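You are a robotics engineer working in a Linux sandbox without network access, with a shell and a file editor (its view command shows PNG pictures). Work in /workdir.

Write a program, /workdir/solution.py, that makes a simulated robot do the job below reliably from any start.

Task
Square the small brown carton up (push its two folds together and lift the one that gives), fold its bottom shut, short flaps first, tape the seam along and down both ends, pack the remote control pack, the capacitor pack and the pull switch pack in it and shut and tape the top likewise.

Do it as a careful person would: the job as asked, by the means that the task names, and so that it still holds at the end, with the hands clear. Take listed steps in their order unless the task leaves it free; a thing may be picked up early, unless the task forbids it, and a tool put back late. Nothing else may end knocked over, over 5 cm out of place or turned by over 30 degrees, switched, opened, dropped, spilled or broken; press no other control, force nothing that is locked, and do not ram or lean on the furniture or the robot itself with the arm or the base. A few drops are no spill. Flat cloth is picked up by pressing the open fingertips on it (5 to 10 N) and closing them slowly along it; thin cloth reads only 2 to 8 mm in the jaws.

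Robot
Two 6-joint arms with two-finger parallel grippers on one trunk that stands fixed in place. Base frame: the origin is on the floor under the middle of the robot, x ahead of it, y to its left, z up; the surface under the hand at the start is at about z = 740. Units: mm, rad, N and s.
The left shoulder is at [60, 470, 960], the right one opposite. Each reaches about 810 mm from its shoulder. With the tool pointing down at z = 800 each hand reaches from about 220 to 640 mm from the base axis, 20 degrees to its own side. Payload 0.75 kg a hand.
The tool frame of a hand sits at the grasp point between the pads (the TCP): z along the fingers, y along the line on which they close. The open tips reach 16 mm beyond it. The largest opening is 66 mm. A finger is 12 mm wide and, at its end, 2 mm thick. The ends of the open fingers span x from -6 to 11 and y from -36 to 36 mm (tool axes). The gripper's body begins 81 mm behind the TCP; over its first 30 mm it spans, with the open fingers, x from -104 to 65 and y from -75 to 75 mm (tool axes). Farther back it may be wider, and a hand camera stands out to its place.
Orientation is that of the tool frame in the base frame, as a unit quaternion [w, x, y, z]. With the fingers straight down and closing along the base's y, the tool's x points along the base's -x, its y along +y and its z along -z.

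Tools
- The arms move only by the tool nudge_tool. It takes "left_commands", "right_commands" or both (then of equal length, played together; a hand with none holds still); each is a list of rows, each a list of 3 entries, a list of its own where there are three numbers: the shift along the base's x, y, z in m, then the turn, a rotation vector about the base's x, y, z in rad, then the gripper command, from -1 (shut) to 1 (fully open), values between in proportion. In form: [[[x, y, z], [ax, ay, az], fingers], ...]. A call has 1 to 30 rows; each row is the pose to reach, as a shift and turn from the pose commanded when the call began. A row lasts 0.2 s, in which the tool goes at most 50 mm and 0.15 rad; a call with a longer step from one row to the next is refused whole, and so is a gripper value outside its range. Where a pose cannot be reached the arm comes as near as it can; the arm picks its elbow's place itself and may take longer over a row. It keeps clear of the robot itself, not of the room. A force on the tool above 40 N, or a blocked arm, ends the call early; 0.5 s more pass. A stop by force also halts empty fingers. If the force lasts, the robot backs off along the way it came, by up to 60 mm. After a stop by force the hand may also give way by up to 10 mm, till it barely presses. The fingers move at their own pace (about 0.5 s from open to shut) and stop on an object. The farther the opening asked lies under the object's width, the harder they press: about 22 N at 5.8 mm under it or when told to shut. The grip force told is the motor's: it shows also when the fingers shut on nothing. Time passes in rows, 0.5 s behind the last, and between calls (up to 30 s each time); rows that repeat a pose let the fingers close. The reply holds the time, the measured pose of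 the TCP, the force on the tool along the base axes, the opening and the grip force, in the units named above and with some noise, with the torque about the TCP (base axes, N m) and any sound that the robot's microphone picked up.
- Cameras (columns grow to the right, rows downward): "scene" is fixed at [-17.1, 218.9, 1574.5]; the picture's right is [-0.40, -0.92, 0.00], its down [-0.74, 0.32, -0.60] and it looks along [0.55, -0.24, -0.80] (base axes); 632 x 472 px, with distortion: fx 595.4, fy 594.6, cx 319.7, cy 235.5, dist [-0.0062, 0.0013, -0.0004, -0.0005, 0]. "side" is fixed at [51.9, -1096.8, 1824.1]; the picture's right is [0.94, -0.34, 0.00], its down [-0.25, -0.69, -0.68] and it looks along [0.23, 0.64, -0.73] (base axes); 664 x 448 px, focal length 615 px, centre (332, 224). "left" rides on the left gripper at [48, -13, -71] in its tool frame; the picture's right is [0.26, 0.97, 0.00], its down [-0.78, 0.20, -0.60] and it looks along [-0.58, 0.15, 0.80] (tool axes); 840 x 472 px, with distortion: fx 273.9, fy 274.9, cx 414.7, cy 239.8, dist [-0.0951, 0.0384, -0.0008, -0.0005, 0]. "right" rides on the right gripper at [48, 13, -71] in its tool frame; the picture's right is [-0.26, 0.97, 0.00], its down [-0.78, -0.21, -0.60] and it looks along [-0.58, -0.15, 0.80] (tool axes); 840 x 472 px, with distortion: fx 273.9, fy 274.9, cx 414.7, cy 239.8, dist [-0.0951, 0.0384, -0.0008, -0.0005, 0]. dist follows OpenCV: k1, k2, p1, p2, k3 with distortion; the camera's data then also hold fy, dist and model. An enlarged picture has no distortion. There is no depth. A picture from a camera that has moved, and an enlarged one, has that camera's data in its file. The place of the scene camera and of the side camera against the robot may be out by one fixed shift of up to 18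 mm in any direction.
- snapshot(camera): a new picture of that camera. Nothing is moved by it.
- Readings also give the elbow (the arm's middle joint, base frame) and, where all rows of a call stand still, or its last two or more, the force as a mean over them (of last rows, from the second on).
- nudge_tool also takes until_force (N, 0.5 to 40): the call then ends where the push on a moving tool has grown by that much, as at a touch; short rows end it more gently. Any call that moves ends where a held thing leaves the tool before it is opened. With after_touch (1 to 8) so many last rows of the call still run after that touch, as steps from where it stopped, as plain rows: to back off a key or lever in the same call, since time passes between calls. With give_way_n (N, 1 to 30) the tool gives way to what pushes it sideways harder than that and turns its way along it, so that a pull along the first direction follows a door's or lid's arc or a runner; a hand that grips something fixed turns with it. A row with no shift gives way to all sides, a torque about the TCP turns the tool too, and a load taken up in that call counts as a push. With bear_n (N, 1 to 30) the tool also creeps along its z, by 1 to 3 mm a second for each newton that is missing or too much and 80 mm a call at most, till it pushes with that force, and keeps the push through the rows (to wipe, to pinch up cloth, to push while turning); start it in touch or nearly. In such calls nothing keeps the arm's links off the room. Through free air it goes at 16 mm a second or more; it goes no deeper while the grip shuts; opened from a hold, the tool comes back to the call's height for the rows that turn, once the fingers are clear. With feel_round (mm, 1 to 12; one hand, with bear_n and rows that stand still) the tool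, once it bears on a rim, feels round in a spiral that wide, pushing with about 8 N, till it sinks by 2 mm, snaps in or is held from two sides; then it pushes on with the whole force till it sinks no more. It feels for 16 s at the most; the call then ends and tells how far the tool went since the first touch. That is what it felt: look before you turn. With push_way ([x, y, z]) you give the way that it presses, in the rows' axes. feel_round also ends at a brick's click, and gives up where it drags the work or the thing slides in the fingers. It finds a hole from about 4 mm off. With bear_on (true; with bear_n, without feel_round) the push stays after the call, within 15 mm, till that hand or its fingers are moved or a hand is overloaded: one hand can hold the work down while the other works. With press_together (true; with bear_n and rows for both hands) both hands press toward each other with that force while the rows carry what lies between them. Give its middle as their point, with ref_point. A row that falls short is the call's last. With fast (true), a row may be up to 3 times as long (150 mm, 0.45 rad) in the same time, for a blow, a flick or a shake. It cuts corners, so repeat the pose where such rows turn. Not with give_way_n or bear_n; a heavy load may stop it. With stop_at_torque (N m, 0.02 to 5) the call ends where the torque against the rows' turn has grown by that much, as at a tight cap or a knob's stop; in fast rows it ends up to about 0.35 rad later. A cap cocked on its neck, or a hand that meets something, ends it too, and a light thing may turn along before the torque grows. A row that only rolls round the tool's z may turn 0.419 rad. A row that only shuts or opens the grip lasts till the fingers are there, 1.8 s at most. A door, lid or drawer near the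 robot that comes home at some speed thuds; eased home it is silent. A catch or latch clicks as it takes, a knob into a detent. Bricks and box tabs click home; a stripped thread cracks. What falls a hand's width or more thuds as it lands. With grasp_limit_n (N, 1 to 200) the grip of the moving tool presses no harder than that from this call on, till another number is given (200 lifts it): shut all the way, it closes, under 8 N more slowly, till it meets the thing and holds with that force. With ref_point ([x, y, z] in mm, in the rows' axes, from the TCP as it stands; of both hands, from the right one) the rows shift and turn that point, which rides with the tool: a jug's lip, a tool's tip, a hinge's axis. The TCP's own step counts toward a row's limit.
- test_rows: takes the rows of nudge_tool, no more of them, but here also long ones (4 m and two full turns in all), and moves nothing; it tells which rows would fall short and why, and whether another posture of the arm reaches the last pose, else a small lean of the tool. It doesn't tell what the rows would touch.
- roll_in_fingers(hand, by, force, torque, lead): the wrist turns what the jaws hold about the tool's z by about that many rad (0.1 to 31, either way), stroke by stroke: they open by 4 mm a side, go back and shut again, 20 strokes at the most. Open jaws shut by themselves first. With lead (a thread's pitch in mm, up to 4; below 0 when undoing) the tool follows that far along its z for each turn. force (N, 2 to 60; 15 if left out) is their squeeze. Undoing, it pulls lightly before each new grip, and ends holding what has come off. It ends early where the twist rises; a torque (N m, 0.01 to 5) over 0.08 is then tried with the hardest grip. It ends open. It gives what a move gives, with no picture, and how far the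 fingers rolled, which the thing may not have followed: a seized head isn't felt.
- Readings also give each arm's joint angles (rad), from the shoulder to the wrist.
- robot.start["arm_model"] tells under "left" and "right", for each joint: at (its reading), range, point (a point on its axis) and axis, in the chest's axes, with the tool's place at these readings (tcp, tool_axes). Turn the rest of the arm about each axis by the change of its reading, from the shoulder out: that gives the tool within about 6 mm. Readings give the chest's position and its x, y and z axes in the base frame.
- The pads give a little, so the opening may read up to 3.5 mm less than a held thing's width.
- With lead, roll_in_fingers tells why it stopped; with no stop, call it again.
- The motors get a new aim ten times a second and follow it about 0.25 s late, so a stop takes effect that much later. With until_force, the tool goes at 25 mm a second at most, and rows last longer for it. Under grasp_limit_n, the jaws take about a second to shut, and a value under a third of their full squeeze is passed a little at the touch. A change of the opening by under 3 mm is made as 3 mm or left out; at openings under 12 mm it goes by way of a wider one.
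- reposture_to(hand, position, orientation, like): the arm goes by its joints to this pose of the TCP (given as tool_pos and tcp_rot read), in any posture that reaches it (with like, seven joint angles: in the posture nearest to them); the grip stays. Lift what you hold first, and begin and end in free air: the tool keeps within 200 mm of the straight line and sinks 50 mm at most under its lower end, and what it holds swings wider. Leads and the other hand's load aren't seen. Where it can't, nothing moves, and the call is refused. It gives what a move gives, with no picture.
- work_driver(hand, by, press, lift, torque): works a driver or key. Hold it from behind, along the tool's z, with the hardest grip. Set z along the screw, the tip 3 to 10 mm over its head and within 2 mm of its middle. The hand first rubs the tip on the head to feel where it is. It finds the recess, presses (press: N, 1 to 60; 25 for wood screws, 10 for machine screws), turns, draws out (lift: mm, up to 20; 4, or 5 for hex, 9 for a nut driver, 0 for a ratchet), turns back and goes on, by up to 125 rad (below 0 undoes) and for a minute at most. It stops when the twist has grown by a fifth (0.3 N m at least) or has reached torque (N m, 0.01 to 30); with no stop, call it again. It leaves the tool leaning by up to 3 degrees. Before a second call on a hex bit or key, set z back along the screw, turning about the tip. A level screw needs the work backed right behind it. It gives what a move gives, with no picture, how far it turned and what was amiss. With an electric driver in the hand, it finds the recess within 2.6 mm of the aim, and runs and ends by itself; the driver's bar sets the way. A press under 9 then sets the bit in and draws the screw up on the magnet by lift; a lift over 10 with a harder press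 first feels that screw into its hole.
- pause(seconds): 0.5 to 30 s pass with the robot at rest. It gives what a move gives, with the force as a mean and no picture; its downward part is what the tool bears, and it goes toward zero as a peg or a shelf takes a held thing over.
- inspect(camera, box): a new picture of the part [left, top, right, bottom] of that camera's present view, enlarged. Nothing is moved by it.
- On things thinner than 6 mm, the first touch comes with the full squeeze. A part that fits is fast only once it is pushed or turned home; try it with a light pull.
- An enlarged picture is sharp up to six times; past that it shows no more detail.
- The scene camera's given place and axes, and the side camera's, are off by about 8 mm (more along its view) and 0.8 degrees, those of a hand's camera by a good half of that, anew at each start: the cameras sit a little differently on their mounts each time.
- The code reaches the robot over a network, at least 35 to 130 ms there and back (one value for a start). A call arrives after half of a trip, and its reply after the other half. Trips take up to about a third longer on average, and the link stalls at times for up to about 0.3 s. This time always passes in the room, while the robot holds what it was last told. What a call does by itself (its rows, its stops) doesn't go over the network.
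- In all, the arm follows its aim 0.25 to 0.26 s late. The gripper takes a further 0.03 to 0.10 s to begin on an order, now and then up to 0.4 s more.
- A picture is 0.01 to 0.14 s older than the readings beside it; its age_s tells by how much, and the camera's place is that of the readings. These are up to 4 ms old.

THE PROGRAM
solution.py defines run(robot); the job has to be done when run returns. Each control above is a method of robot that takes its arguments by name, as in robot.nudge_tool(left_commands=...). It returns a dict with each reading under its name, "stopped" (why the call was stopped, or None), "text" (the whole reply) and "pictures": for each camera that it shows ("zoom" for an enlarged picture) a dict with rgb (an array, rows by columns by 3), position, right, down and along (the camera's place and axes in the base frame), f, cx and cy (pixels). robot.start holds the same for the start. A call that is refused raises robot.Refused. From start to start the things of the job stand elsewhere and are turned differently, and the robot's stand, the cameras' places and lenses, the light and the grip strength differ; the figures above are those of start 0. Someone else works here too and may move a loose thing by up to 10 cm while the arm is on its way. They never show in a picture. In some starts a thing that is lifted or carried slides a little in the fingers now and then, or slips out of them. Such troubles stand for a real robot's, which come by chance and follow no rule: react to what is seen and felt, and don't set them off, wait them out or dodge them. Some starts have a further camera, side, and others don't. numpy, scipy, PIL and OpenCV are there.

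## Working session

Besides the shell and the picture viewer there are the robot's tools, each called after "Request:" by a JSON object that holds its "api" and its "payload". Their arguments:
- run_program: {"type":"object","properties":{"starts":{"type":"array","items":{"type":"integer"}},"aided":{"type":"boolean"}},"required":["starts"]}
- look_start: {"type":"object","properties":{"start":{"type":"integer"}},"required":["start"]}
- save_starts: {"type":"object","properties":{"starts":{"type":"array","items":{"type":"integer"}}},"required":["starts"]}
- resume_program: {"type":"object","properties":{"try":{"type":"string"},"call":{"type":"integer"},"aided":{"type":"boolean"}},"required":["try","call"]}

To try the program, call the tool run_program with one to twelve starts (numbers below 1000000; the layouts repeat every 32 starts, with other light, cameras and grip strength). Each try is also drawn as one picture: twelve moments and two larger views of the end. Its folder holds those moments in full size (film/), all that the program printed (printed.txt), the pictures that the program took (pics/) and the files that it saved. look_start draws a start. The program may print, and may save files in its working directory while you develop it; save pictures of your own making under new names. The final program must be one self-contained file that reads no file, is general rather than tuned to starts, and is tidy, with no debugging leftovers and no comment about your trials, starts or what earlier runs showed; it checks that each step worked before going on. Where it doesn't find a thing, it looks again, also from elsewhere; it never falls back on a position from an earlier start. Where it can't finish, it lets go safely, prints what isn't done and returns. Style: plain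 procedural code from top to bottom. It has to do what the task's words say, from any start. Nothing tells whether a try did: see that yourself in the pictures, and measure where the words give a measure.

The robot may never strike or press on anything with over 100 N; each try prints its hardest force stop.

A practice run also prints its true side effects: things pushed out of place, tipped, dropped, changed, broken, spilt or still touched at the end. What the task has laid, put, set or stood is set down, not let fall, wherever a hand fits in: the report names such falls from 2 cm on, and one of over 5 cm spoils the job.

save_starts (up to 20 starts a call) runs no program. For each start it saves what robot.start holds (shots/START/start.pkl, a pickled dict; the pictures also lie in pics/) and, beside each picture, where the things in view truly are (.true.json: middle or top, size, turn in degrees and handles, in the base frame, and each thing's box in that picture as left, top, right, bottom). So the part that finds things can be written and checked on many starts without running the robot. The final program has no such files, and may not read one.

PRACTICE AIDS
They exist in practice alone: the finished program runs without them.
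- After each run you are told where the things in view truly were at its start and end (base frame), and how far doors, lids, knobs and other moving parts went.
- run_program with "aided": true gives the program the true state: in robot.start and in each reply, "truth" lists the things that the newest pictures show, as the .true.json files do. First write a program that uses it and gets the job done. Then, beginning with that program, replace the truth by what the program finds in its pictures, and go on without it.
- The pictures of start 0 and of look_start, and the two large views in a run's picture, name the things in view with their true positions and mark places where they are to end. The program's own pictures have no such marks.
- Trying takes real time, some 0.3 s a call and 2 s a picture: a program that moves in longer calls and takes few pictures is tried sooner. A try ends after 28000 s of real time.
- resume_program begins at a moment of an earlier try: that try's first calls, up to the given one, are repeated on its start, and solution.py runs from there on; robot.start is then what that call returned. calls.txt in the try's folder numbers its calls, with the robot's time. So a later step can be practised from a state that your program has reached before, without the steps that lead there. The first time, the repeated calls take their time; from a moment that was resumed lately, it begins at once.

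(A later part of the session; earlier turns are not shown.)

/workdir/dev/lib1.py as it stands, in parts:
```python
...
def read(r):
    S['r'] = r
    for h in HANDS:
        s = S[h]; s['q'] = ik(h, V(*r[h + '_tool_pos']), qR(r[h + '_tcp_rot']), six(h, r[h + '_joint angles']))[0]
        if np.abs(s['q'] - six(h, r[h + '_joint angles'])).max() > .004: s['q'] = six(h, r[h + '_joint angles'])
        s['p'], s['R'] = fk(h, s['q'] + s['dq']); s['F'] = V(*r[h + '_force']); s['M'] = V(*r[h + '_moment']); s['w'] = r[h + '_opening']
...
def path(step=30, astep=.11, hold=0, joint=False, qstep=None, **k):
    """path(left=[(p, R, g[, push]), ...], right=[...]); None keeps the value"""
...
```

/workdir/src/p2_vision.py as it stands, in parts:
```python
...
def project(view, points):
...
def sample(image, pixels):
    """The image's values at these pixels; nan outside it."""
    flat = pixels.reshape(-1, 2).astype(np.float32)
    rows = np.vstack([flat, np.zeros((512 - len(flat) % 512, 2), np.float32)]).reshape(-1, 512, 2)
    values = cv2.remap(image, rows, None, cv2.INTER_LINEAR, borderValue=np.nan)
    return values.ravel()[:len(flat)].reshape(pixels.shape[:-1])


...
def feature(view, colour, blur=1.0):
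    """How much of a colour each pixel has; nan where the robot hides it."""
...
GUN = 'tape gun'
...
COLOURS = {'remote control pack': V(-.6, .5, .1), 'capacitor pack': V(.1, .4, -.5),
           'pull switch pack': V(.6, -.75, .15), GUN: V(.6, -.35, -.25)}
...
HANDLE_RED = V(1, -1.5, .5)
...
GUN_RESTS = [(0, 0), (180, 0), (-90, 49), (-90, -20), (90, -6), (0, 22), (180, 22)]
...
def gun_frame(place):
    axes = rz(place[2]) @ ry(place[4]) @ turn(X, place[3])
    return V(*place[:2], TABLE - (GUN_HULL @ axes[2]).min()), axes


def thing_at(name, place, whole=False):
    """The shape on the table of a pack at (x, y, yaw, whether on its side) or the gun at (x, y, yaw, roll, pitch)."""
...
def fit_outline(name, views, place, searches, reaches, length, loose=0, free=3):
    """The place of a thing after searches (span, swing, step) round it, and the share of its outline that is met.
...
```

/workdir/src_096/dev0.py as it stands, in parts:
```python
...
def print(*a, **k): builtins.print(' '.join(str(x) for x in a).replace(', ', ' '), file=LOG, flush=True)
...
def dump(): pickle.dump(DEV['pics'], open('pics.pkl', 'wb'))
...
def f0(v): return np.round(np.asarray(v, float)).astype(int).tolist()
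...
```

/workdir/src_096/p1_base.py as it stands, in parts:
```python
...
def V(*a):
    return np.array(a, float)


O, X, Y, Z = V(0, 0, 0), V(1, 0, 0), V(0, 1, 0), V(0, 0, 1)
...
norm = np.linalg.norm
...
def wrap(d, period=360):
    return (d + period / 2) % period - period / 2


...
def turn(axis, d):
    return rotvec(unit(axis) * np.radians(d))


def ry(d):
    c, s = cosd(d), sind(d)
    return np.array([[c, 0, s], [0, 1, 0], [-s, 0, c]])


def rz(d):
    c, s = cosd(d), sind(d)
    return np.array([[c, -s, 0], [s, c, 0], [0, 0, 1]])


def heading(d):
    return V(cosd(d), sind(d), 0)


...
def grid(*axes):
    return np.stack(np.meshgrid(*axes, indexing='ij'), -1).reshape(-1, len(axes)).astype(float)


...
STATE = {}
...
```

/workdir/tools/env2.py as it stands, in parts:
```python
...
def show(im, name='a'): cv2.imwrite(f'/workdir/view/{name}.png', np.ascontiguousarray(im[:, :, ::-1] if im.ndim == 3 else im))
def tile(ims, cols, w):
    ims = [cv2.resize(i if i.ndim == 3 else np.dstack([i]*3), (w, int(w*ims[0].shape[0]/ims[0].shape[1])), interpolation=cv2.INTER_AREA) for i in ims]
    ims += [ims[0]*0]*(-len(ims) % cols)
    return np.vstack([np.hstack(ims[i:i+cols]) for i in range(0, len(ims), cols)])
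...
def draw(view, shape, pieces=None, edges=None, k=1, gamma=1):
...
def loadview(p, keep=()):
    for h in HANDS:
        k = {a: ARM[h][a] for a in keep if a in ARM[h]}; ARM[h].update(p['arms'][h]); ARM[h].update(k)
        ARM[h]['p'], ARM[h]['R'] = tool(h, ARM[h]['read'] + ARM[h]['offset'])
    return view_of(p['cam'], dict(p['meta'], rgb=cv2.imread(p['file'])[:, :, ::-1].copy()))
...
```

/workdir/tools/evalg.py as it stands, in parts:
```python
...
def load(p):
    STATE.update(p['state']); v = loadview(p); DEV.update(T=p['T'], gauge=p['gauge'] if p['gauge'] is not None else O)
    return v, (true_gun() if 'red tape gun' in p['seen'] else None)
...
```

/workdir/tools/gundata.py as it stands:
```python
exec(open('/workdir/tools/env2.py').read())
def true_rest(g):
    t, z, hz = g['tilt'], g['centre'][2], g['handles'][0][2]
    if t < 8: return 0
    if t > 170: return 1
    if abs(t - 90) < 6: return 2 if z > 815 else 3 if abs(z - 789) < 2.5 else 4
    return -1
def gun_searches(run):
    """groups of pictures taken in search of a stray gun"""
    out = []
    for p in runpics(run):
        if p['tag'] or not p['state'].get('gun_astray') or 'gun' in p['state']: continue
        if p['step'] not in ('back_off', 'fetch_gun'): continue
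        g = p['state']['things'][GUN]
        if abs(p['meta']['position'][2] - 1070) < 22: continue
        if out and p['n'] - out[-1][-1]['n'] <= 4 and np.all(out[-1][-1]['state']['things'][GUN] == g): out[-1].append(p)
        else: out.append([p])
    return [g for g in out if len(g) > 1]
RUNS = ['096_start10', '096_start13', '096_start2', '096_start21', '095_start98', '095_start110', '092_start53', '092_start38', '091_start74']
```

View /workdir/view/a.png

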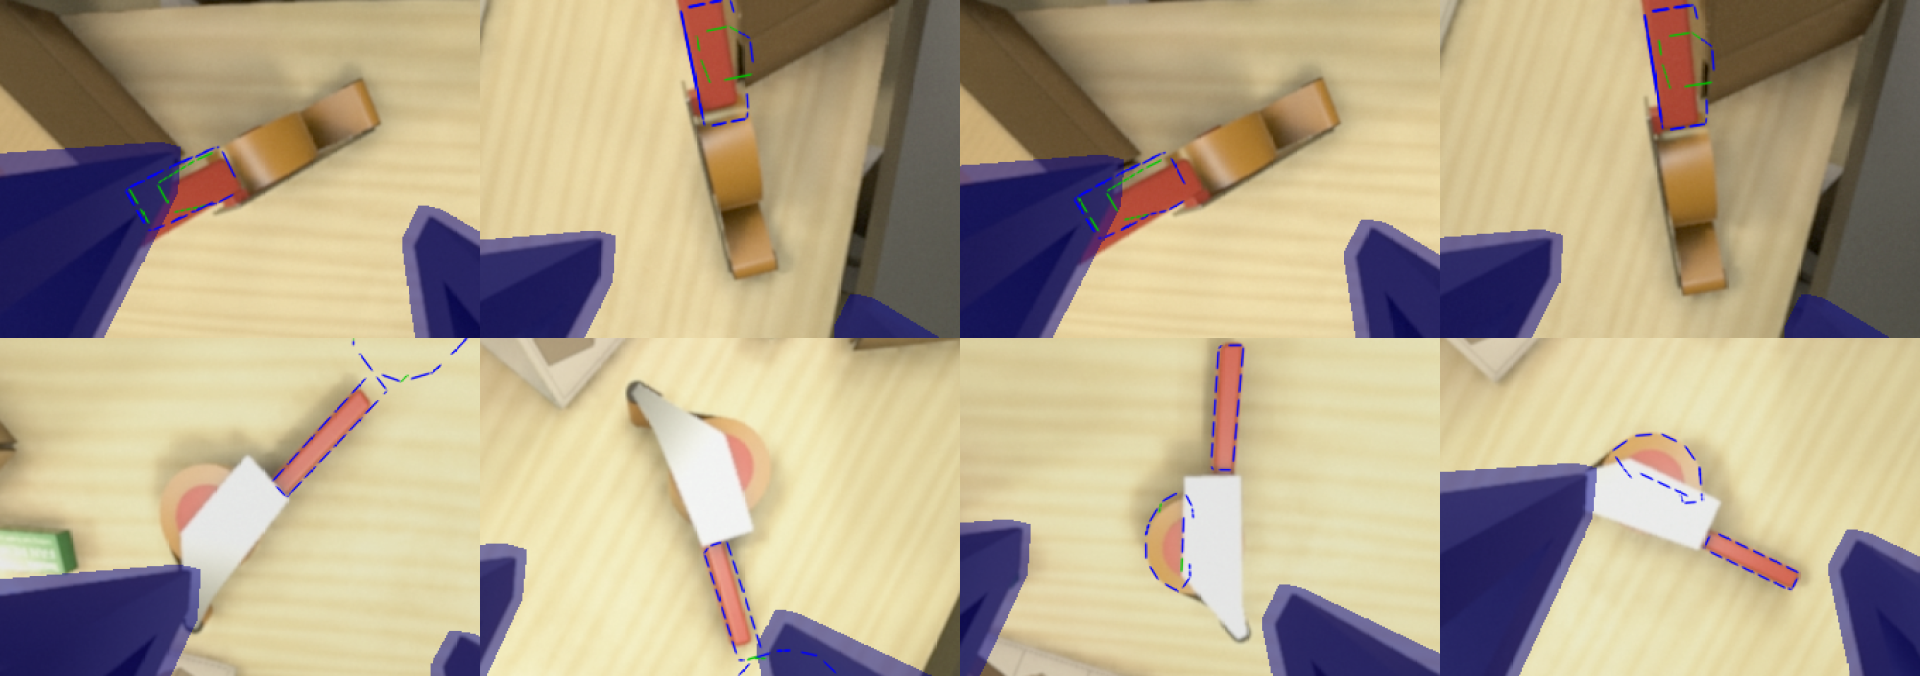

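```bash
cd /workdir; cat > /tmp/cand.py <<'E'
exec(open('/workdir/tools/gundata.py').read())
def true_place(t, gauge):
    c, hd = V(*t['centre']) + gauge, V(*t['handles'][0]) + gauge
    def res(x):
        ax = rz(x[0]) @ ry(x[2]) @ turn(X, x[1])
        return np.r_[ax @ V(-93.6, -16.5, 0) - (hd - c), 2 * (np.degrees(np.arccos(np.clip(ax[2, 2], -1, 1))) - t['tilt']), wrap(x[0] - t['yaw'])]
    best = min((least_squares(res, V(t['yaw'], r + 1, p + 1)) for r, p in GUN_RESTS), key=lambda r: r.cost)
    return V(*c[:2], *best.x), best.cost
out = []
for run in RUNS:
    for g in gun_searches(run):
        STATE.update(g[-1]['state']); t = g[-1]['T']['red tape gun']
        tp, cost = true_place(t, g[-1]['gauge'] * (1, 1, 0))
        views = [loadview(p) for p in g]
        for v in views: v['features'] = {}
        out.append(dict(run=run, n=g[-1]['n'], views=views, true=tp, guess=STATE['things'][GUN], t=t, gauge=g[-1]['gauge'] * (1, 1, 0), carton=STATE['carton']))
        if true_rest(t) not in (0, 1): print(run, g[-1]['n'], f0(tp), round(cost), 'z', t['centre'][2], round(gun_frame(tp)[0][2]))
pickle.dump(out, open('/tmp/gungroups.pkl', 'wb')); print(len(out))
E
python3 /tmp/cand.py; ls -la /tmp/gungroups.pkl
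```

```text
096_start10 243 [305, 130, 47, -90, -20] 0 z 789.0 790
096_start10 650 [479, 276, -8, -90, -20] 0 z 789.0 789
096_start10 664 [479, 276, -8, -90, -20] 0 z 789.0 789
096_start13 244 [377, 214, 79, 90, 69] 0 z 827.0 899
096_start13 309 [312, 472, 33, -90, -20] 0 z 789.0 790
096_start13 406 [369, 109, 73, -90, -20] 0 z 789.0 790
096_start2 261 [351, 189, 115, 90, 69] 0 z 827.0 899
096_start2 275 [351, 189, 115, 90, 69] 0 z 827.0 899
096_start2 291 [351, 189, 115, 90, 69] 0 z 827.0 899
096_start2 305 [351, 189, 115, 90, 69] 0 z 827.0 899
096_start2 320 [351, 189, 115, 90, 69] 0 z 827.0 899
096_start2 334 [351, 189, 115, 90, 69] 0 z 827.0 899
096_start2 349 [351, 189, 115, 90, 69] 0 z 827.0 899
096_start2 363 [351, 189, 115, 90, 69] 0 z 827.0 899
096_start2 379 [351, 189, 115, 90, 69] 0 z 827.0 899
096_start2 393 [351, 189, 115, 90, 69] 0 z 827.0 899
096_start21 302 [299, 190, 40, -188, 23] 0 z 799.0 829
096_start21 333 [299, 190, 40, -188, 23] 0 z 799.0 829
096_start21 368 [299, 196, 42, -164, 18] 0 z 798.0 801
096_start21 400 [297, 202, 45, 173, 22] 0 z 798.0 827
096_start21 430 [304, 191, 42, 195, 17] 0 z 798.0 799
096_start21 455 [302, 197, 45, 173, 22] 0 z 797.0 827
096_start21 477 [302, 197, 45, 173, 22] 0 z 797.0 827
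095_start98 232 [353, 232, 56, 90, 69] 0 z 827.0 899
095_start98 254 [302, 167, 54, 270, -20] 0 z 789.0 790
095_start98 280 [287, 146, 54, 270, -20] 0 z 789.0 790
095_start98 306 [287, 146, 54, 270, -20] 0 z 789.0 790
095_start98 331 [287, 146, 54, 270, -20] 0 z 789.0 790
095_start98 356 [286, 145, 54, 270, -20] 0 z 789.0 790
092_start53 560 [380, 183, 79, 90, 68] 0 z 827.0 899
88
-rw-r--r-- 1 agent agent 338113076 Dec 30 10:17 /tmp/gungroups.pkl
```

```bash
cd /workdir; sed -i 's/wrap(x\[0\] - t\[.yaw.\])\]/wrap(x[0] - t["yaw"]), (gun_frame(V(0, 0, *x))[0][2] - t["centre"][2]) \/ 5]/' /tmp/cand.py; python3 /tmp/cand.py | grep -v "\-90, -20\|270, -20" | head -30
cat > /tmp/feat.py <<'E'
exec(open('/workdir/tools/env2.py').read())
G = pickle.load(open('/tmp/gungroups.pkl', 'rb'))
# colour at parts, true pose
parts = dict(handle=grid(range(-145, -40, 20), [-16.5], [0]), rim=np.array([V(35, 9, 0) + heading(b) * 47 for b in (30, 60, 90, 120, 150)]), roller=V((139.5, -47.5, 0), (120, -20, 0), (105, 5, 0)))
for g in G[::4]:
    m, ax = gun_frame(g['true']); s = '%s %d %s' % (g['run'][4:], g['n'], f0(g['true'][3:]))
    for v in g['views'][-1:]:
        for k, pts in parts.items():
            s += ' | ' + k
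            for c in (HANDLE_RED, V(.5, 0, -.5), COLOURS[GUN]):
                im = feature(v, c, 2); s += ' %.2f' % np.nanmedian(sample(im, project(v, m + pts @ ax.T)) - np.nanmedian(im[::16, ::16]))
        im = [feature(v, c, 2) for c in (HANDLE_RED, V(.5, 0, -.5), COLOURS[GUN])]
        q = g['carton']['shape'][0][0::3]
        s += ' | carton ' + ' '.join('%.2f' % np.nanmedian(sample(i, project(v, q)) - np.nanmedian(i[::16, ::16])) for i in im)
    print(s)
E
python3 /tmp/feat.py 2>/dev/null
```

```text
096_start13 244 [377, 214, 79, -90, 49] 0 z 827.0 826
096_start2 261 [351, 189, 115, -90, 49] 0 z 827.0 826
096_start2 275 [351, 189, 115, -90, 49] 0 z 827.0 826
096_start2 291 [351, 189, 115, -90, 49] 0 z 827.0 826
096_start2 305 [351, 189, 115, -90, 49] 0 z 827.0 826
096_start2 320 [351, 189, 115, -90, 49] 0 z 827.0 826
096_start2 334 [351, 189, 115, -90, 49] 0 z 827.0 826
096_start2 349 [351, 189, 115, -90, 49] 0 z 827.0 826
096_start2 363 [351, 189, 115, -90, 49] 0 z 827.0 826
096_start2 379 [351, 189, 115, -90, 49] 0 z 827.0 826
096_start2 393 [351, 189, 115, -90, 49] 0 z 827.0 826
096_start21 302 [299, 190, 39, 196, 18] 0 z 799.0 801
096_start21 333 [299, 190, 40, 196, 19] 0 z 799.0 802
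096_start21 368 [299, 196, 42, -164, 18] 0 z 798.0 801
096_start21 400 [297, 202, 45, 195, 18] 0 z 798.0 801
096_start21 430 [304, 191, 42, 195, 17] 0 z 798.0 799
096_start21 455 [302, 197, 45, 195, 18] 0 z 797.0 801
096_start21 477 [302, 197, 45, 195, 18] 0 z 797.0 801
095_start98 232 [353, 232, 56, -90, 49] 0 z 827.0 826
092_start53 560 [380, 183, 79, -90, 48] 0 z 827.0 826
88
start10 243 [-90, -20] | handle 0.99 0.54 0.63 | rim 0.18 0.33 0.33 | roller 0.03 0.38 0.29 | carton 0.07 0.21 0.17
start10 339 [0, 0] | handle 0.80 0.43 0.50 | rim 0.11 0.22 0.19 | roller 0.09 0.18 0.15 | carton nan nan nan
start10 429 [-182, -3] | handle 0.64 0.19 0.29 | rim 0.18 0.09 0.11 | roller 0.05 -0.12 -0.08 | carton nan nan nan
start10 534 [0, 0] | handle 0.78 0.31 0.41 | rim 0.12 0.14 0.13 | roller 0.07 0.08 0.08 | carton nan nan nan
start10 650 [-90, -20] | handle 0.82 0.35 0.45 | rim 0.02 0.40 0.30 | roller 0.04 0.37 0.29 | carton 0.04 0.19 0.15
start10 711 [178, -3] | handle 0.72 0.29 0.38 | rim 0.14 0.26 0.22 | roller nan nan nan | carton nan nan nan
start10 827 [0, 0] | handle 0.78 0.44 0.50 | rim 0.10 0.24 0.20 | roller 0.08 0.21 0.17 | carton nan nan nan
start13 284 [0, 0] | handle 0.66 0.19 0.29 | rim 0.21 0.37 0.36 | roller 0.09 0.13 0.12 | carton 0.06 0.24 0.19
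start13 373 [0, 0] | handle 0.76 0.27 0.38 | rim 0.09 0.22 0.18 | roller 0.02 0.02 0.02 | carton 0.04 0.14 0.12
start13 478 [0, 0] | handle 0.81 0.34 0.44 | rim 0.07 0.36 0.28 | roller 0.08 0.19 0.16 | carton nan nan nan
start13 585 [0, 0] | handle 0.77 0.31 0.41 | rim 0.07 0.34 0.27 | roller 0.08 0.14 0.13 | carton nan nan nan
start13 695 [178, -3] | handle 0.68 0.21 0.31 | rim 0.06 0.36 0.28 | roller 0.01 -0.06 -0.04 | carton 0.05 0.16 0.13
start13 807 [0, 0] | handle 0.80 0.33 0.43 | rim 0.12 0.22 0.19 | roller nan nan nan | carton nan nan nan
start2 291 [-90, 49] | handle 0.98 0.46 0.57 | rim 0.07 0.34 0.26 | roller 0.10 0.28 0.23 | carton nan nan nan
start2 349 [-90, 49] | handle 0.98 0.46 0.57 | rim 0.06 0.34 0.26 | roller 0.10 0.27 0.22 | carton nan nan nan
start21 246 [0, 0] | handle 0.86 0.42 0.52 | rim 0.11 0.30 0.26 | roller 0.06 -0.04 -0.00 | carton 0.05 0.20 0.16
start21 368 [-164, 18] | handle 0.68 0.35 0.42 | rim 0.01 0.11 0.09 | roller -0.05 -0.09 -0.07 | carton 0.00 0.12 0.10
start21 477 [195, 18] | handle 0.78 0.40 0.50 | rim 0.01 0.51 0.43 | roller -0.05 -0.02 -0.00 | carton 0.02 0.21 0.19
start98 232 [-90, 49] | handle 0.68 0.27 0.36 | rim 0.12 0.21 0.19 | roller 0.10 0.31 0.26 | carton 0.06 0.16 0.13
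start98 331 [-90, -20] | handle 0.79 0.28 0.39 | rim 0.10 0.23 0.19 | roller 0.10 0.22 0.18 | carton 0.08 0.26 0.21
start53 560 [-90, 48] | handle 0.61 0.35 0.42 | rim 0.05 0.09 0.08 | roller -0.02 0.02 0.01 | carton 0.04 0.15 0.12
start74 520 [0, 0] | handle 0.67 0.20 0.31 | rim 0.09 0.38 0.31 | roller 0.04 0.09 0.08 | carton 0.03 0.27 0.21
```

```bash
cd /workdir; cat > /tmp/cand2.py <<'E'
exec(open('/workdir/tools/env2.py').read())
G = pickle.load(open('/tmp/gungroups.pkl', 'rb'))
TAN = V(0, .75, -.75)
MARKS = [(grid(range(-145, -40, 20), [-16.5], [0]), HANDLE_RED, .4, 5),
         (grid([-100], (-52, 19), (-36, 36)), HANDLE_RED, .4, 5), (grid((-170, -185), [-16.5], [0]), HANDLE_RED, .4, 5),
         (np.array([V(35, 9, 0) + heading(b) * 44 for b in (30, 60, 90, 120, 150)]), TAN, .1, 10),
         (V((139.5, -47.5, 0), (120, -20, 0)), TAN, .1, 10), (grid((170,), (-47, 0), [0]), TAN, .1, 10)]
W = V(.5, -.15, -.15, .3, .1, 0)
def marks(views, place, shifts):
    middle, axes = gun_frame(place); out = np.zeros((len(shifts), len(MARKS)))
    for view in views:
        for k, (points, colour, level, gain) in enumerate(MARKS):
            image = feature(view, colour, 2)
            tones = sample(image, project(view, middle + points @ axes.T + shifts[:, None]))
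            out[:, k] += np.nan_to_num(np.tanh(gain * (tones - np.nanmedian(image[::16, ::16]) - level))).mean(1)
    return out / len(views)
_refine = refine; LAST = {}
def refine(*a, **k):
    r = _refine(*a, **k); n = sum(e['in_sight'] for e in r[2]); LAST.update(n=n, met=r[1] * (n + 4)); return r
res = []
for g in G[int(sys.argv[1])::2]:
    views, guess, span = g['views'], g['guess'], 220; rows = []
    shifts = grid(*[np.arange(-span, span + 1, 10)] * 2, [0])
    def add(place, searches, reaches=(5, 3), free=3, kind=0):
        p, met = fit_outline(GUN, views, place, searches, reaches, 22, free=free); m, ax = gun_frame(p); t = g['t']
        err = max(norm(m - g['gauge'] - t['centre']), norm(m + ax @ V(-93.6, -16.5, 0) - g['gauge'] - t['handles'][0]))
        rows.append(dict(p=p, met=met, n=LAST['n'] / len(views), hit=LAST['met'] / len(views), f=marks(views, p, O[None])[0], err=err, kind=kind))
    for rest in GUN_RESTS:
        places = [V(*guess[:2], by, *rest) for by in range(-180, 180, 9)]
        scores = np.array([marks(views, place, shifts) @ W for place in places])
        for k in range(2):
            yaw, at = np.unravel_index(scores.argmax(), scores.shape)
            scores[np.arange(yaw - 9, yaw + 10) % 40] = -9
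            for j, searches in enumerate(([(35, 14, 7), (12, 8, 4)], [(12, 8, 4)])): add(places[yaw] + np.r_[shifts[at], 0, 0], searches, kind=1 + k + 2 * j)
    for r in sorted(rows, key=lambda r: r['met'] + r['f'] @ W)[-6:]: add(r['p'], (), (9, 6, 3), 5, 5)
    add(g['true'], (), kind=0)
    res.append(dict(run=g['run'], n=g['n'], true=g['true'], rows=rows))
    for v in views: v['features'] = {}
pickle.dump(res, open('/tmp/cands%s.pkl' % sys.argv[1], 'wb'))
E
(python3 /tmp/cand2.py 0 & python3 /tmp/cand2.py 1; wait) 2>&1 | tail
cat > /tmp/score.py <<'E'
import pickle, numpy as np
np.set_printoptions(precision=2, suppress=True, linewidth=200)
R = pickle.load(open('/tmp/cands0.pkl', 'rb')) + pickle.load(open('/tmp/cands1.pkl', 'rb'))
STABLE = [(0, 0), (180, 0), (-90, 49), (-90, -20), (90, -6)]
def F(r): return np.r_[r['met'], r['hit'] / 20, r['n'] / 20, r['f'], tuple(r['p'][3:]) not in STABLE]
def ev(w, verbose=False, kinds=(1, 2, 3, 4, 5)):
    bad = 0; L = []
    for g in R:
        rows = [r for r in g['rows'] if r['kind'] in kinds]; s = np.array([F(r) @ w for r in rows]); b = rows[s.argmax()]
        wrong = max([x for x, r in zip(s, rows) if r['err'] > 25], default=0); L.append((s.max(), wrong, b['err']))
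        if b['err'] > 14:
            bad += 1
            if verbose: print(g['run'], g['n'], np.round(g['true'][3:]), 'best %.2f err %.0f' % (s.max(), b['err']), np.round(b['p'][3:]), 'truth %.2f' % (F(g['rows'][-1]) @ w), 'nearest', round(min(r['err'] for r in rows)))
    L = np.array(L)
    if verbose: print('right', np.sort(L[L[:, 2] <= 14, 0])[:12], '\nwrong', np.sort(L[:, 1])[-12:])
    return bad
if __name__ == '__main__':
    for w in ([1, 0, 0, .5, -.15, -.15, .3, .1, 0, -.06], [0, 1, -.3, .5, -.15, -.15, .3, .1, 0, -.06], [0, 1, -.4, .5, -.15, -.15, .3, .1, 0, -.06], [0, 1, -.2, .5, -.15, -.15, .3, .1, 0, -.06]):
        print(w, ev(np.array(w), True))
E
python3 /tmp/score.py
```

```text
096_start10 429 [-182.   -3.] best 1.13 err 194 [-1. -4.] truth 0.72 nearest 6
096_start10 680 [178.  -3.] best 1.34 err 195 [0. 0.] truth 1.18 nearest 6
096_start13 422 [178.  -3.] best 0.98 err 202 [180.   0.] truth 0.91 nearest 6
096_start13 529 [178.  -3.] best 1.20 err 202 [180.   0.] truth 1.16 nearest 7
096_start2 261 [-90.  49.] best 1.19 err 147 [-90. -20.] truth 0.94 nearest 34
096_start2 291 [-90.  49.] best 1.25 err 138 [-90. -20.] truth 0.98 nearest 32
096_start2 320 [-90.  49.] best 1.25 err 138 [-90. -20.] truth 0.94 nearest 3
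096_start2 349 [-90.  49.] best 1.27 err 144 [-90. -20.] truth 1.02 nearest 31
096_start2 379 [-90.  49.] best 1.19 err 144 [-90. -20.] truth 0.96 nearest 3
096_start21 302 [196.  18.] best 0.77 err 124 [ 1. 24.] truth 0.63 nearest 25
096_start21 477 [195.  18.] best 1.50 err 31 [175.  22.] truth 1.23 nearest 28
095_start110 181 [178.  -3.] best 1.05 err 202 [0. 0.] truth 0.67 nearest 6
091_start74 575 [-182.   -3.] best 1.20 err 199 [180.   0.] truth 0.87 nearest 6
096_start10 696 [178.  -3.] best 0.75 err 155 [180.   0.] truth 0.28 nearest 6
096_start13 309 [-90. -20.] best 1.70 err 14 [90. -6.] truth 1.61 nearest 5
096_start2 275 [-90.  49.] best 1.22 err 146 [-90. -20.] truth 0.97 nearest 3
096_start2 305 [-90.  49.] best 1.22 err 147 [-90. -20.] truth 0.94 nearest 5
096_start2 334 [-90.  49.] best 1.21 err 147 [-90. -20.] truth 0.96 nearest 4
096_start2 363 [-90.  49.] best 1.21 err 147 [-90. -20.] truth 0.96 nearest 5
096_start2 393 [-90.  49.] best 1.22 err 147 [-90. -20.] truth 0.96 nearest 5
096_start21 455 [195.  18.] best 1.42 err 32 [187.  24.] truth 1.17 nearest 29
096_start21 543 [178.  -6.] best 1.15 err 200 [180.   0.] truth 1.08 nearest 10
091_start74 504 [0. 0.] best 0.60 err 96 [-90. -20.] truth 0.55 nearest 7
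091_start74 553 [-182.   -3.] best 1.37 err 15 [176.   2.] truth 1.30 nearest 6
right [0.99 0.99 1.06 1.07 1.07 1.08 1.09 1.1  1.11 1.21 1.23 1.25] 
wrong [1.22 1.22 1.22 1.23 1.25 1.25 1.27 1.33 1.34 1.34 1.42 1.5 ]
[1, 0, 0, 0.5, -0.15, -0.15, 0.3, 0.1, 0, -0.06] 24
096_start10 429 [-182.   -3.] best 0.89 err 194 [-1. -4.] truth 0.50 nearest 6
096_start10 680 [178.  -3.] best 1.07 err 195 [0. 0.] truth 1.02 nearest 6
096_start13 422 [178.  -3.] best 0.76 err 202 [180.   0.] truth 0.72 nearest 6
096_start2 261 [-90.  49.] best 1.17 err 145 [-87. -20.] truth 0.85 nearest 34
096_start2 291 [-90.  49.] best 1.23 err 138 [-89. -20.] truth 1.08 nearest 32
096_start2 320 [-90.  49.] best 1.27 err 147 [-90. -20.] truth 1.01 nearest 3
096_start2 349 [-90.  49.] best 1.28 err 144 [-90. -20.] truth 1.10 nearest 31
096_start21 302 [196.  18.] best 0.51 err 124 [ 1. 24.] truth 0.40 nearest 25
096_start21 477 [195.  18.] best 1.37 err 31 [175.  22.] truth 1.14 nearest 28
095_start110 181 [178.  -3.] best 0.79 err 202 [0. 0.] truth 0.45 nearest 6
091_start74 575 [-182.   -3.] best 0.91 err 199 [180.   0.] truth 0.71 nearest 6
096_start10 696 [178.  -3.] best 0.45 err 155 [180.   0.] truth 0.01 nearest 6
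096_start2 275 [-90.  49.] best 1.21 err 146 [-90. -20.] truth 1.02 nearest 3
096_start2 305 [-90.  49.] best 1.20 err 147 [-90. -20.] truth 1.02 nearest 5
096_start2 334 [-90.  49.] best 1.18 err 147 [-90. -20.] truth 1.01 nearest 4
096_start2 393 [-90.  49.] best 1.20 err 147 [-90. -20.] truth 1.00 nearest 5
096_start21 455 [195.  18.] best 1.25 err 32 [187.  24.] truth 1.03 nearest 29
091_start74 553 [-182.   -3.] best 1.09 err 15 [176.   2.] truth 1.03 nearest 6
right [0.52 0.76 0.81 0.82 0.86 0.88 0.9  0.91 0.93 0.94 0.99 0.99] 
wrong [1.17 1.18 1.18 1.2  1.2  1.21 1.23 1.25 1.27 1.28 1.37 1.67]
[0, 1, -0.3, 0.5, -0.15, -0.15, 0.3, 0.1, 0, -0.06] 18
096_start10 429 [-182.   -3.] best 0.78 err 194 [-1. -4.] truth 0.37 nearest 6
096_start10 680 [178.  -3.] best 0.98 err 195 [0. 0.] truth 0.90 nearest 6
096_start2 261 [-90.  49.] best 0.94 err 145 [-87. -20.] truth 0.70 nearest 34
096_start2 291 [-90.  49.] best 0.98 err 138 [-89. -20.] truth 0.88 nearest 32
096_start2 320 [-90.  49.] best 1.03 err 147 [-90. -20.] truth 0.81 nearest 3
096_start2 349 [-90.  49.] best 1.05 err 144 [-90. -20.] truth 0.90 nearest 31
096_start21 302 [196.  18.] best 0.39 err 124 [ 1. 24.] truth 0.29 nearest 25
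096_start21 477 [195.  18.] best 1.21 err 31 [175.  22.] truth 0.99 nearest 28
095_start110 181 [178.  -3.] best 0.62 err 202 [0. 0.] truth 0.32 nearest 6
091_start74 575 [-182.   -3.] best 0.83 err 199 [180.   0.] truth 0.56 nearest 6
096_start10 696 [178.  -3.] best 0.39 err 155 [180.   0.] truth -0.08 nearest 6
096_start2 275 [-90.  49.] best 1.01 err 146 [-90. -20.] truth 0.84 nearest 3
096_start2 334 [-90.  49.] best 0.98 err 147 [-90. -20.] truth 0.84 nearest 4
096_start2 393 [-90.  49.] best 1.01 err 147 [-90. -20.] truth 0.82 nearest 5
096_start21 455 [195.  18.] best 1.10 err 32 [187.  24.] truth 0.89 nearest 29
096_start21 543 [178.  -6.] best 0.80 err 200 [180.   0.] truth 0.76 nearest 10
091_start74 553 [-182.   -3.] best 0.99 err 15 [176.   2.] truth 0.92 nearest 6
right [0.38 0.64 0.64 0.68 0.72 0.74 0.76 0.77 0.8  0.81 0.84 0.87] 
wrong [0.98 0.98 0.98 0.98 1.   1.01 1.01 1.03 1.05 1.1  1.21 1.45]
[0, 1, -0.4, 0.5, -0.15, -0.15, 0.3, 0.1, 0, -0.06] 17
096_start10 429 [-182.   -3.] best 0.99 err 194 [-1. -4.] truth 0.64 nearest 6
096_start13 422 [178.  -3.] best 0.91 err 202 [180.   0.] truth 0.84 nearest 6
096_start13 529 [178.  -3.] best 1.10 err 28 [177.   5.] truth 1.07 nearest 7
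096_start2 261 [-90.  49.] best 1.39 err 145 [-87. -20.] truth 1.00 nearest 34
096_start2 291 [-90.  49.] best 1.47 err 138 [-89. -20.] truth 1.28 nearest 32
096_start2 320 [-90.  49.] best 1.50 err 147 [-90. -20.] truth 1.21 nearest 3
096_start2 349 [-90.  49.] best 1.50 err 144 [-90. -20.] truth 1.29 nearest 31
096_start21 302 [196.  18.] best 0.63 err 124 [ 1. 24.] truth 0.51 nearest 25
096_start21 477 [195.  18.] best 1.52 err 31 [175.  22.] truth 1.29 nearest 28
095_start110 181 [178.  -3.] best 0.96 err 202 [0. 0.] truth 0.57 nearest 6
091_start74 575 [-182.   -3.] best 0.99 err 199 [180.   0.] truth 0.85 nearest 6
096_start10 696 [178.  -3.] best 0.50 err 155 [180.   0.] truth 0.10 nearest 6
096_start2 275 [-90.  49.] best 1.41 err 146 [-90. -20.] truth 1.19 nearest 3
096_start2 305 [-90.  49.] best 1.39 err 147 [-90. -20.] truth 1.19 nearest 5
096_start2 334 [-90.  49.] best 1.37 err 147 [-86. -21.] truth 1.19 nearest 4
096_start2 363 [-90.  49.] best 1.37 err 147 [-90. -20.] truth 1.17 nearest 5
096_start2 393 [-90.  49.] best 1.39 err 147 [-90. -20.] truth 1.17 nearest 5
096_start21 455 [195.  18.] best 1.40 err 32 [187.  24.] truth 1.17 nearest 29
091_start74 553 [-182.   -3.] best 1.19 err 15 [176.   2.] truth 1.13 nearest 6
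right [0.66 0.88 0.91 0.97 0.97 1.   1.02 1.04 1.07 1.07 1.14 1.16] 
wrong [1.37 1.38 1.39 1.39 1.39 1.4  1.41 1.47 1.5  1.5  1.52 1.9 ]
[0, 1, -0.2, 0.5, -0.15, -0.15, 0.3, 0.1, 0, -0.06] 19
```

```bash
cd /workdir; cat > /tmp/vg.py <<'E'
exec(open('/workdir/tools/env2.py').read())
sys.path.insert(0, '/tmp'); import score
G = pickle.load(open('/tmp/gungroups.pkl', 'rb')); ims = []
w = V(0, 1, -0.3, 0.5, -0.15, -0.15, 0.3, 0.1, 0, -0.06)
for run, n in (('095_start110', 181), ('096_start2', 320), ('091_start74', 575)):
    g = [g for g in G if (g['run'], g['n']) == (run, n)][0]; r = [r for r in score.R if (r['run'], r['n']) == (run, n)][0]
    b = max(r['rows'][:-1], key=lambda r: score.F(r) @ w)
    print(run, n, score.F(b), '\n   truth', score.F(r['rows'][-1]))
    for p in (b['p'], r['rows'][-1]['p']):
        for v in g['views'][-2:]:
            im = draw(v, thing_at(GUN, p), gamma=.7)
            c = project(v, V(*g['t']['centre'])); x, y = int(np.clip(c[0]-200,0,440)), int(np.clip(c[1]-140,0,192))
            ims.append(im[y:y+280, x:x+400])
show(tile(ims, 4, 480))
E
python3 /tmp/vg.py
```

```text
095_start110 181 [ 0.32  0.57  1.7   0.73 -0.96 -0.95  0.23  0.11  0.05  0.  ] 
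   truth [ 0.44  0.6   1.25  0.73 -0.96 -0.96 -0.91 -0.99 -0.78  1.  ]
096_start2 320 [ 0.52  1.27  2.38  0.83 -0.8   0.5   0.71  0.3   0.43  0.  ] 
   truth [ 0.61  1.27  2.    0.58 -0.71  0.   -0.03  0.06 -0.09  1.  ]
091_start74 575 [ 0.53  0.47  0.8   0.89 -0.96 -0.94 -0.08 -0.33 -0.38  0.  ] 
   truth [ 0.5   0.78  1.45  0.88 -0.96 -0.48 -0.45 -0.95 -0.74  1.  ]
```

View /workdir/view/a.png

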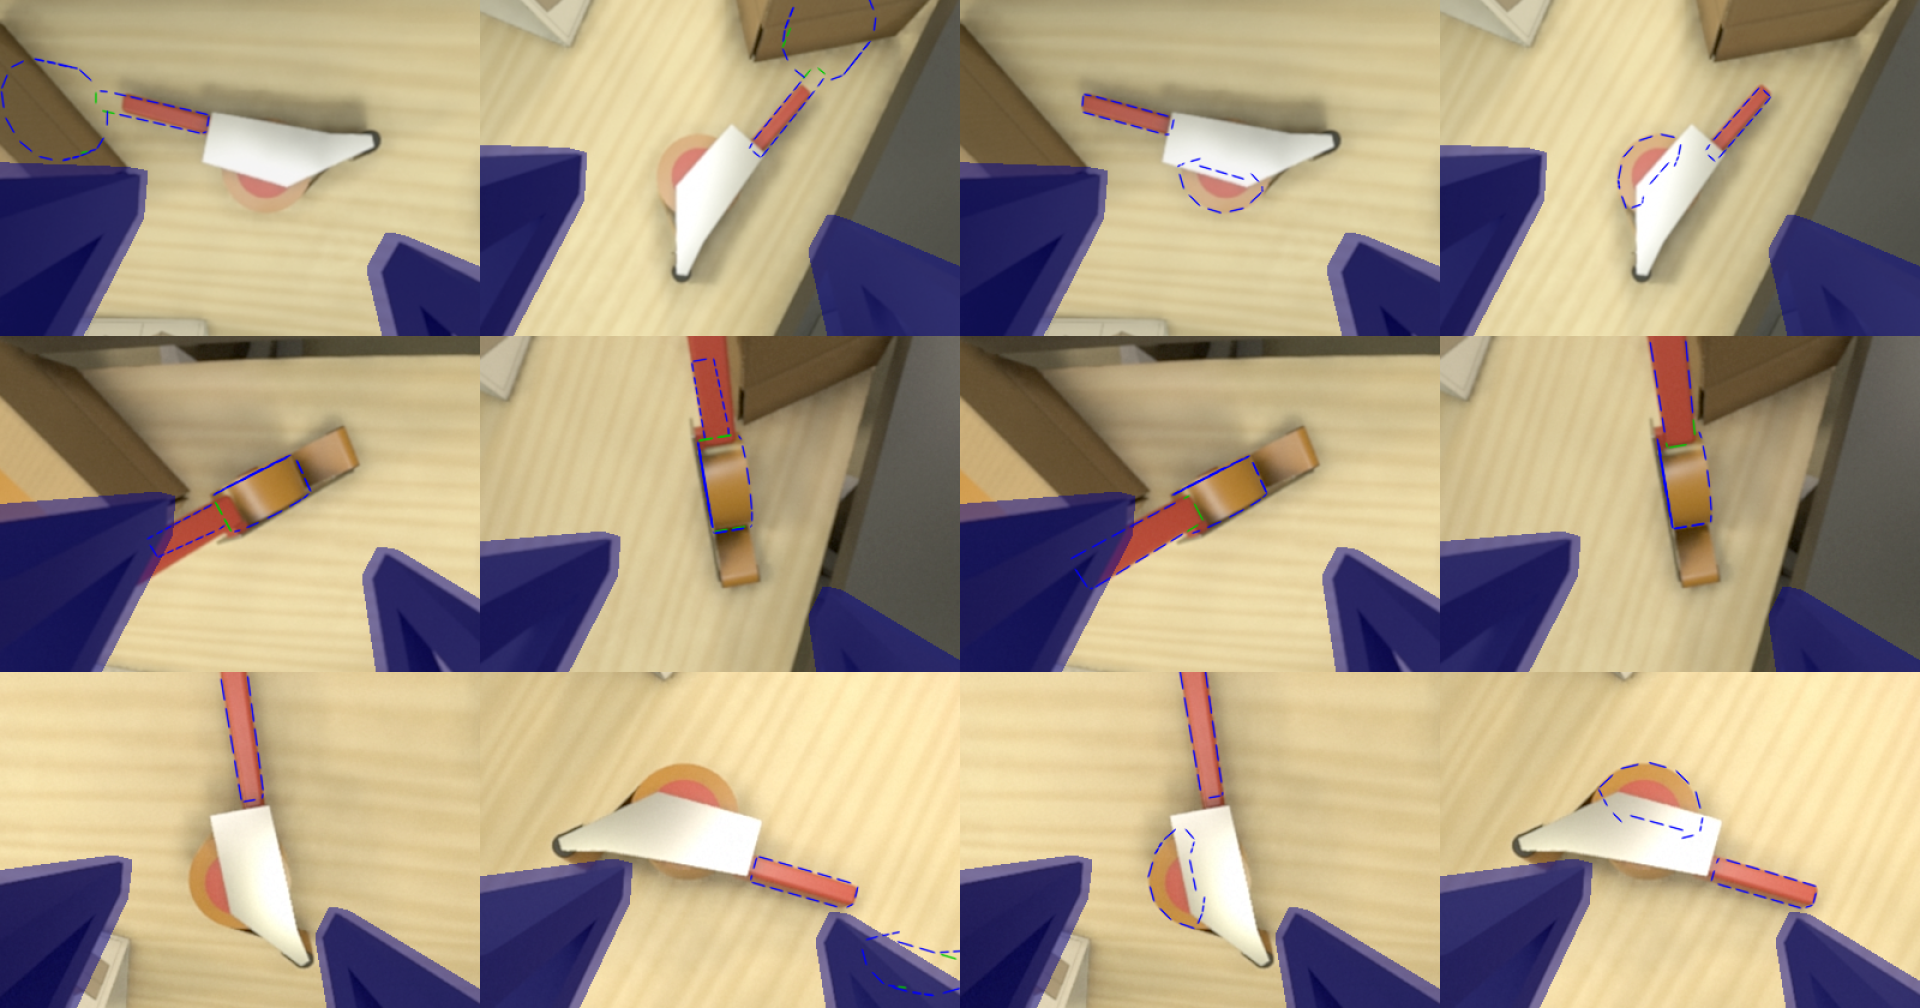

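```bash
cd /workdir; cat > /tmp/vg.py <<'E'
exec(open('/workdir/tools/env2.py').read())
G = pickle.load(open('/tmp/gungroups.pkl', 'rb')); ims = []
def ortho(g, v, plane, off):
    m, ax = gun_frame(g['true']); m = V(*g['t']['centre']) + g['gauge']
    a, b = np.meshgrid(np.arange(-170, 180, .5), np.arange(80, -80, -.5))
    pts = np.stack([a, b, a * 0 + off] if plane == 0 else [a, a * 0 + off, b], -1)
    px = project(v, m + pts @ ax.T).astype(np.float32)
    im = cv2.remap(v['rgb'], px, None, cv2.INTER_LINEAR)
    for x in range(-150, 180, 50): im[:, (x + 170) * 2] = (0, 0, 255) if x == 0 else (0, 160, 0)
    for y in range(-50, 80, 50): im[(80 - y) * 2] = (0, 0, 255) if y == 0 else (0, 160, 0)
    return im
for run, n, k, plane, off in (('091_start74', 575, 1, 0, -29), ('095_start110', 181, 0, 0, -29), ('096_start10', 339, 1, 0, 24), ('096_start10', 534, 0, 0, 24), ('096_start10', 534, 1, 0, -27), ('096_start10', 650, 0, 1, -30)):
    g = [g for g in G if (g['run'], g['n']) == (run, n)][0]
    ims.append(ortho(g, g['views'][k], plane, off))
show(tile(ims, 2, 700))
E
python3 /tmp/vg.py
```

```text
(no output)
```

View /workdir/view/a.png

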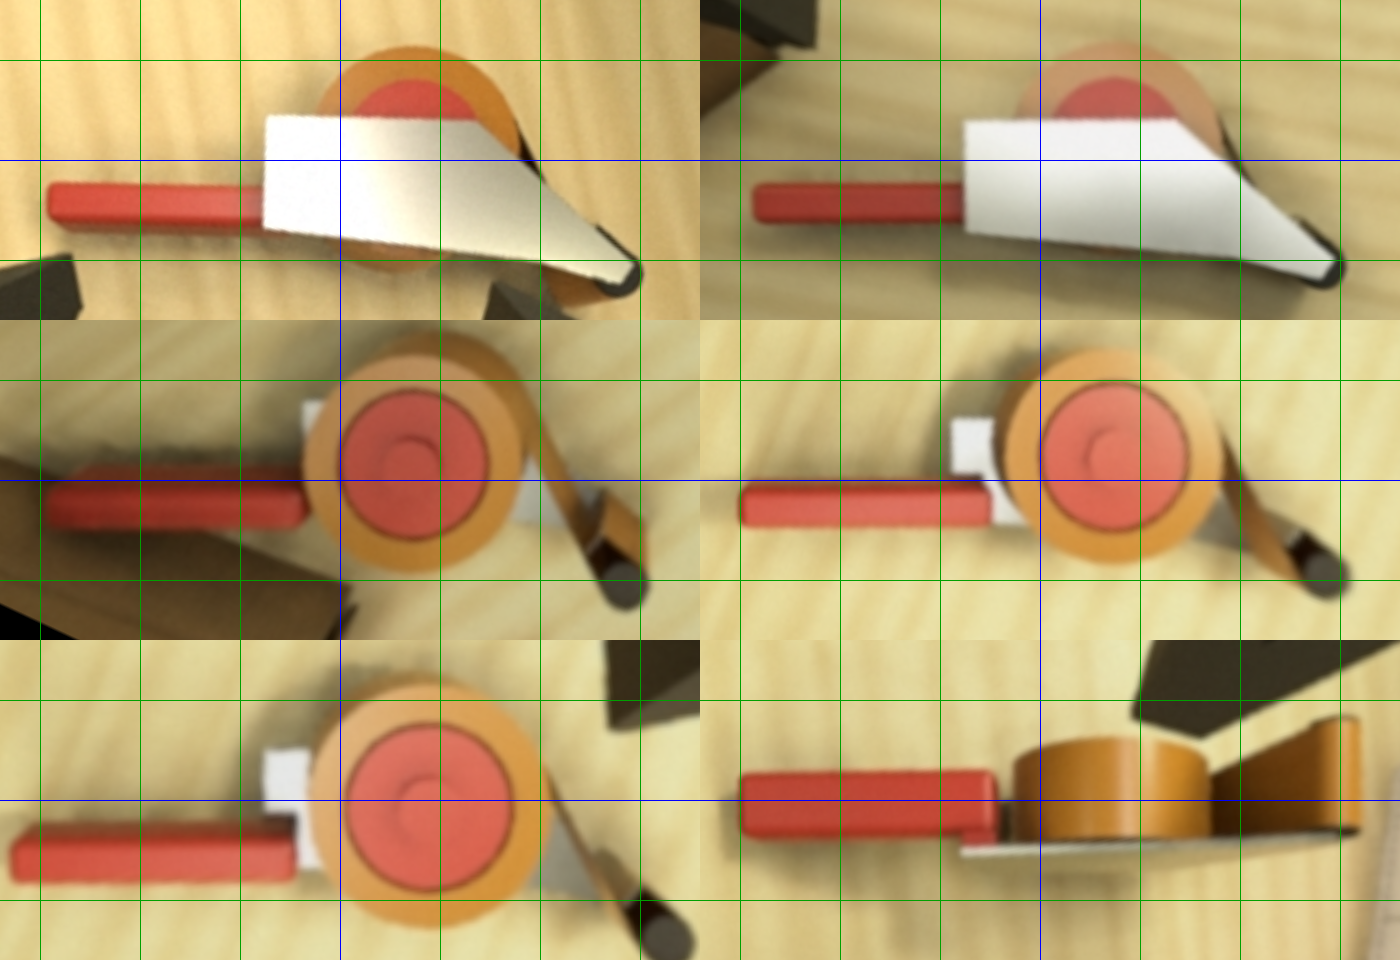

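```bash
cd /workdir; cat > /tmp/paint.py <<'E'
def discs(x, y, radius, *zs):
    return np.array([V(x, y, z) + heading(by) * radius for z in zs for by in range(0, 360, 20)])
# (points that span it, a point for depth, class)
PARTS = [(grid((-153, -23), (-26.5, -6.5), (-15, 15)), V(-88, -16.5, 0), 1),
         (discs(35, 9, 54, -24, 24), V(35, 9, 0), 2), (discs(35, 9, 37, 24), V(35, 9, 24), 1), (discs(35, 9, 37, -24), V(35, 9, -24), 1),
         (np.vstack([grid([86], [25], (-24, 24)), grid([133], [-55], (-24, 24))]), V(110, -15, 0), 2),
         (V((-38, 25, -28), (68, 25, -28), (148, -46, -28), (141, -55, -28), (-38, -31, -28)), V(35, 9, -28), 3)]
def paint(view, place):
    middle, axes = gun_frame(place); labels = np.zeros(view['rgb'].shape[:2], np.uint8)
    for points, key, label in sorted(PARTS, key=lambda part: -norm(middle + axes @ part[1] - view['position'])):
        cv2.fillConvexPoly(labels, cv2.convexHull(project(view, middle + points @ axes.T).clip(-4000, 4000).astype(np.int32)), label)
    return labels
E
cat > /tmp/col.py <<'E'
exec(open('/workdir/tools/env2.py').read()); exec(open('/tmp/paint.py').read())
G = pickle.load(open('/tmp/gungroups.pkl', 'rb')); S = {k: [] for k in range(4)}; rng = np.random.default_rng(0)
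for g in G:
    for v in g['views']:
        L = paint(v, g['true']); im = cv2.GaussianBlur(np.log(v['rgb'] + np.float32(12)), (0, 0), 1)
        med = np.median(im[::16, ::16][~v['hidden'][::16, ::16]], 0); im = im - med
        chroma = np.stack([im[..., 0] - im[..., 1], im[..., 1] - im[..., 2]], -1); chroma -= np.median(chroma[::16, ::16][~v['hidden'][::16, ::16]], 0)
        near = cv2.dilate((L > 0).astype(np.uint8), np.ones((81, 81), np.uint8)) > 0
        for k in range(4):
            m = cv2.erode(((L == k) & near & ~v['hidden']).astype(np.uint8), np.ones((5, 5), np.uint8)) > 0
            if m.sum() > 50: S[k].append(np.c_[chroma[m], im[m].mean(1)][rng.integers(m.sum(), size=60)])
im = np.full((700, 900, 3), 255, np.uint8)
for k, c in enumerate(((120, 120, 120), (255, 0, 0), (230, 150, 0), (0, 0, 255))):
    a = np.vstack(S[k]); print(k, np.percentile(a, (5, 25, 50, 75, 95), axis=0).T)
    for x, y, _ in a: cv2.circle(im, (int(200 + 600 * x), int(400 - 500 * y)), 1, c, -1)
show(im)
E
python3 /tmp/col.py
```

```text
0 [[-0.05 -0.01  0.01  0.03  0.16]
 [-0.12 -0.02  0.    0.03  0.16]
 [-0.78 -0.07  0.15  0.33  0.67]]
1 [[ 0.45  0.59  0.7   0.84  0.98]
 [-0.21 -0.15 -0.08 -0.02  0.08]
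 [-0.87 -0.52 -0.3  -0.12  0.22]]
2 [[ 0.11  0.19  0.24  0.29  0.35]
 [-0.01  0.13  0.3   0.47  0.7 ]
 [-0.88 -0.39 -0.15  0.07  0.38]]
3 [[-0.11 -0.08 -0.05  0.02  0.3 ]
 [-0.35 -0.27 -0.15 -0.04  0.35]
 [-0.86 -0.27  0.19  0.43  0.78]]
```

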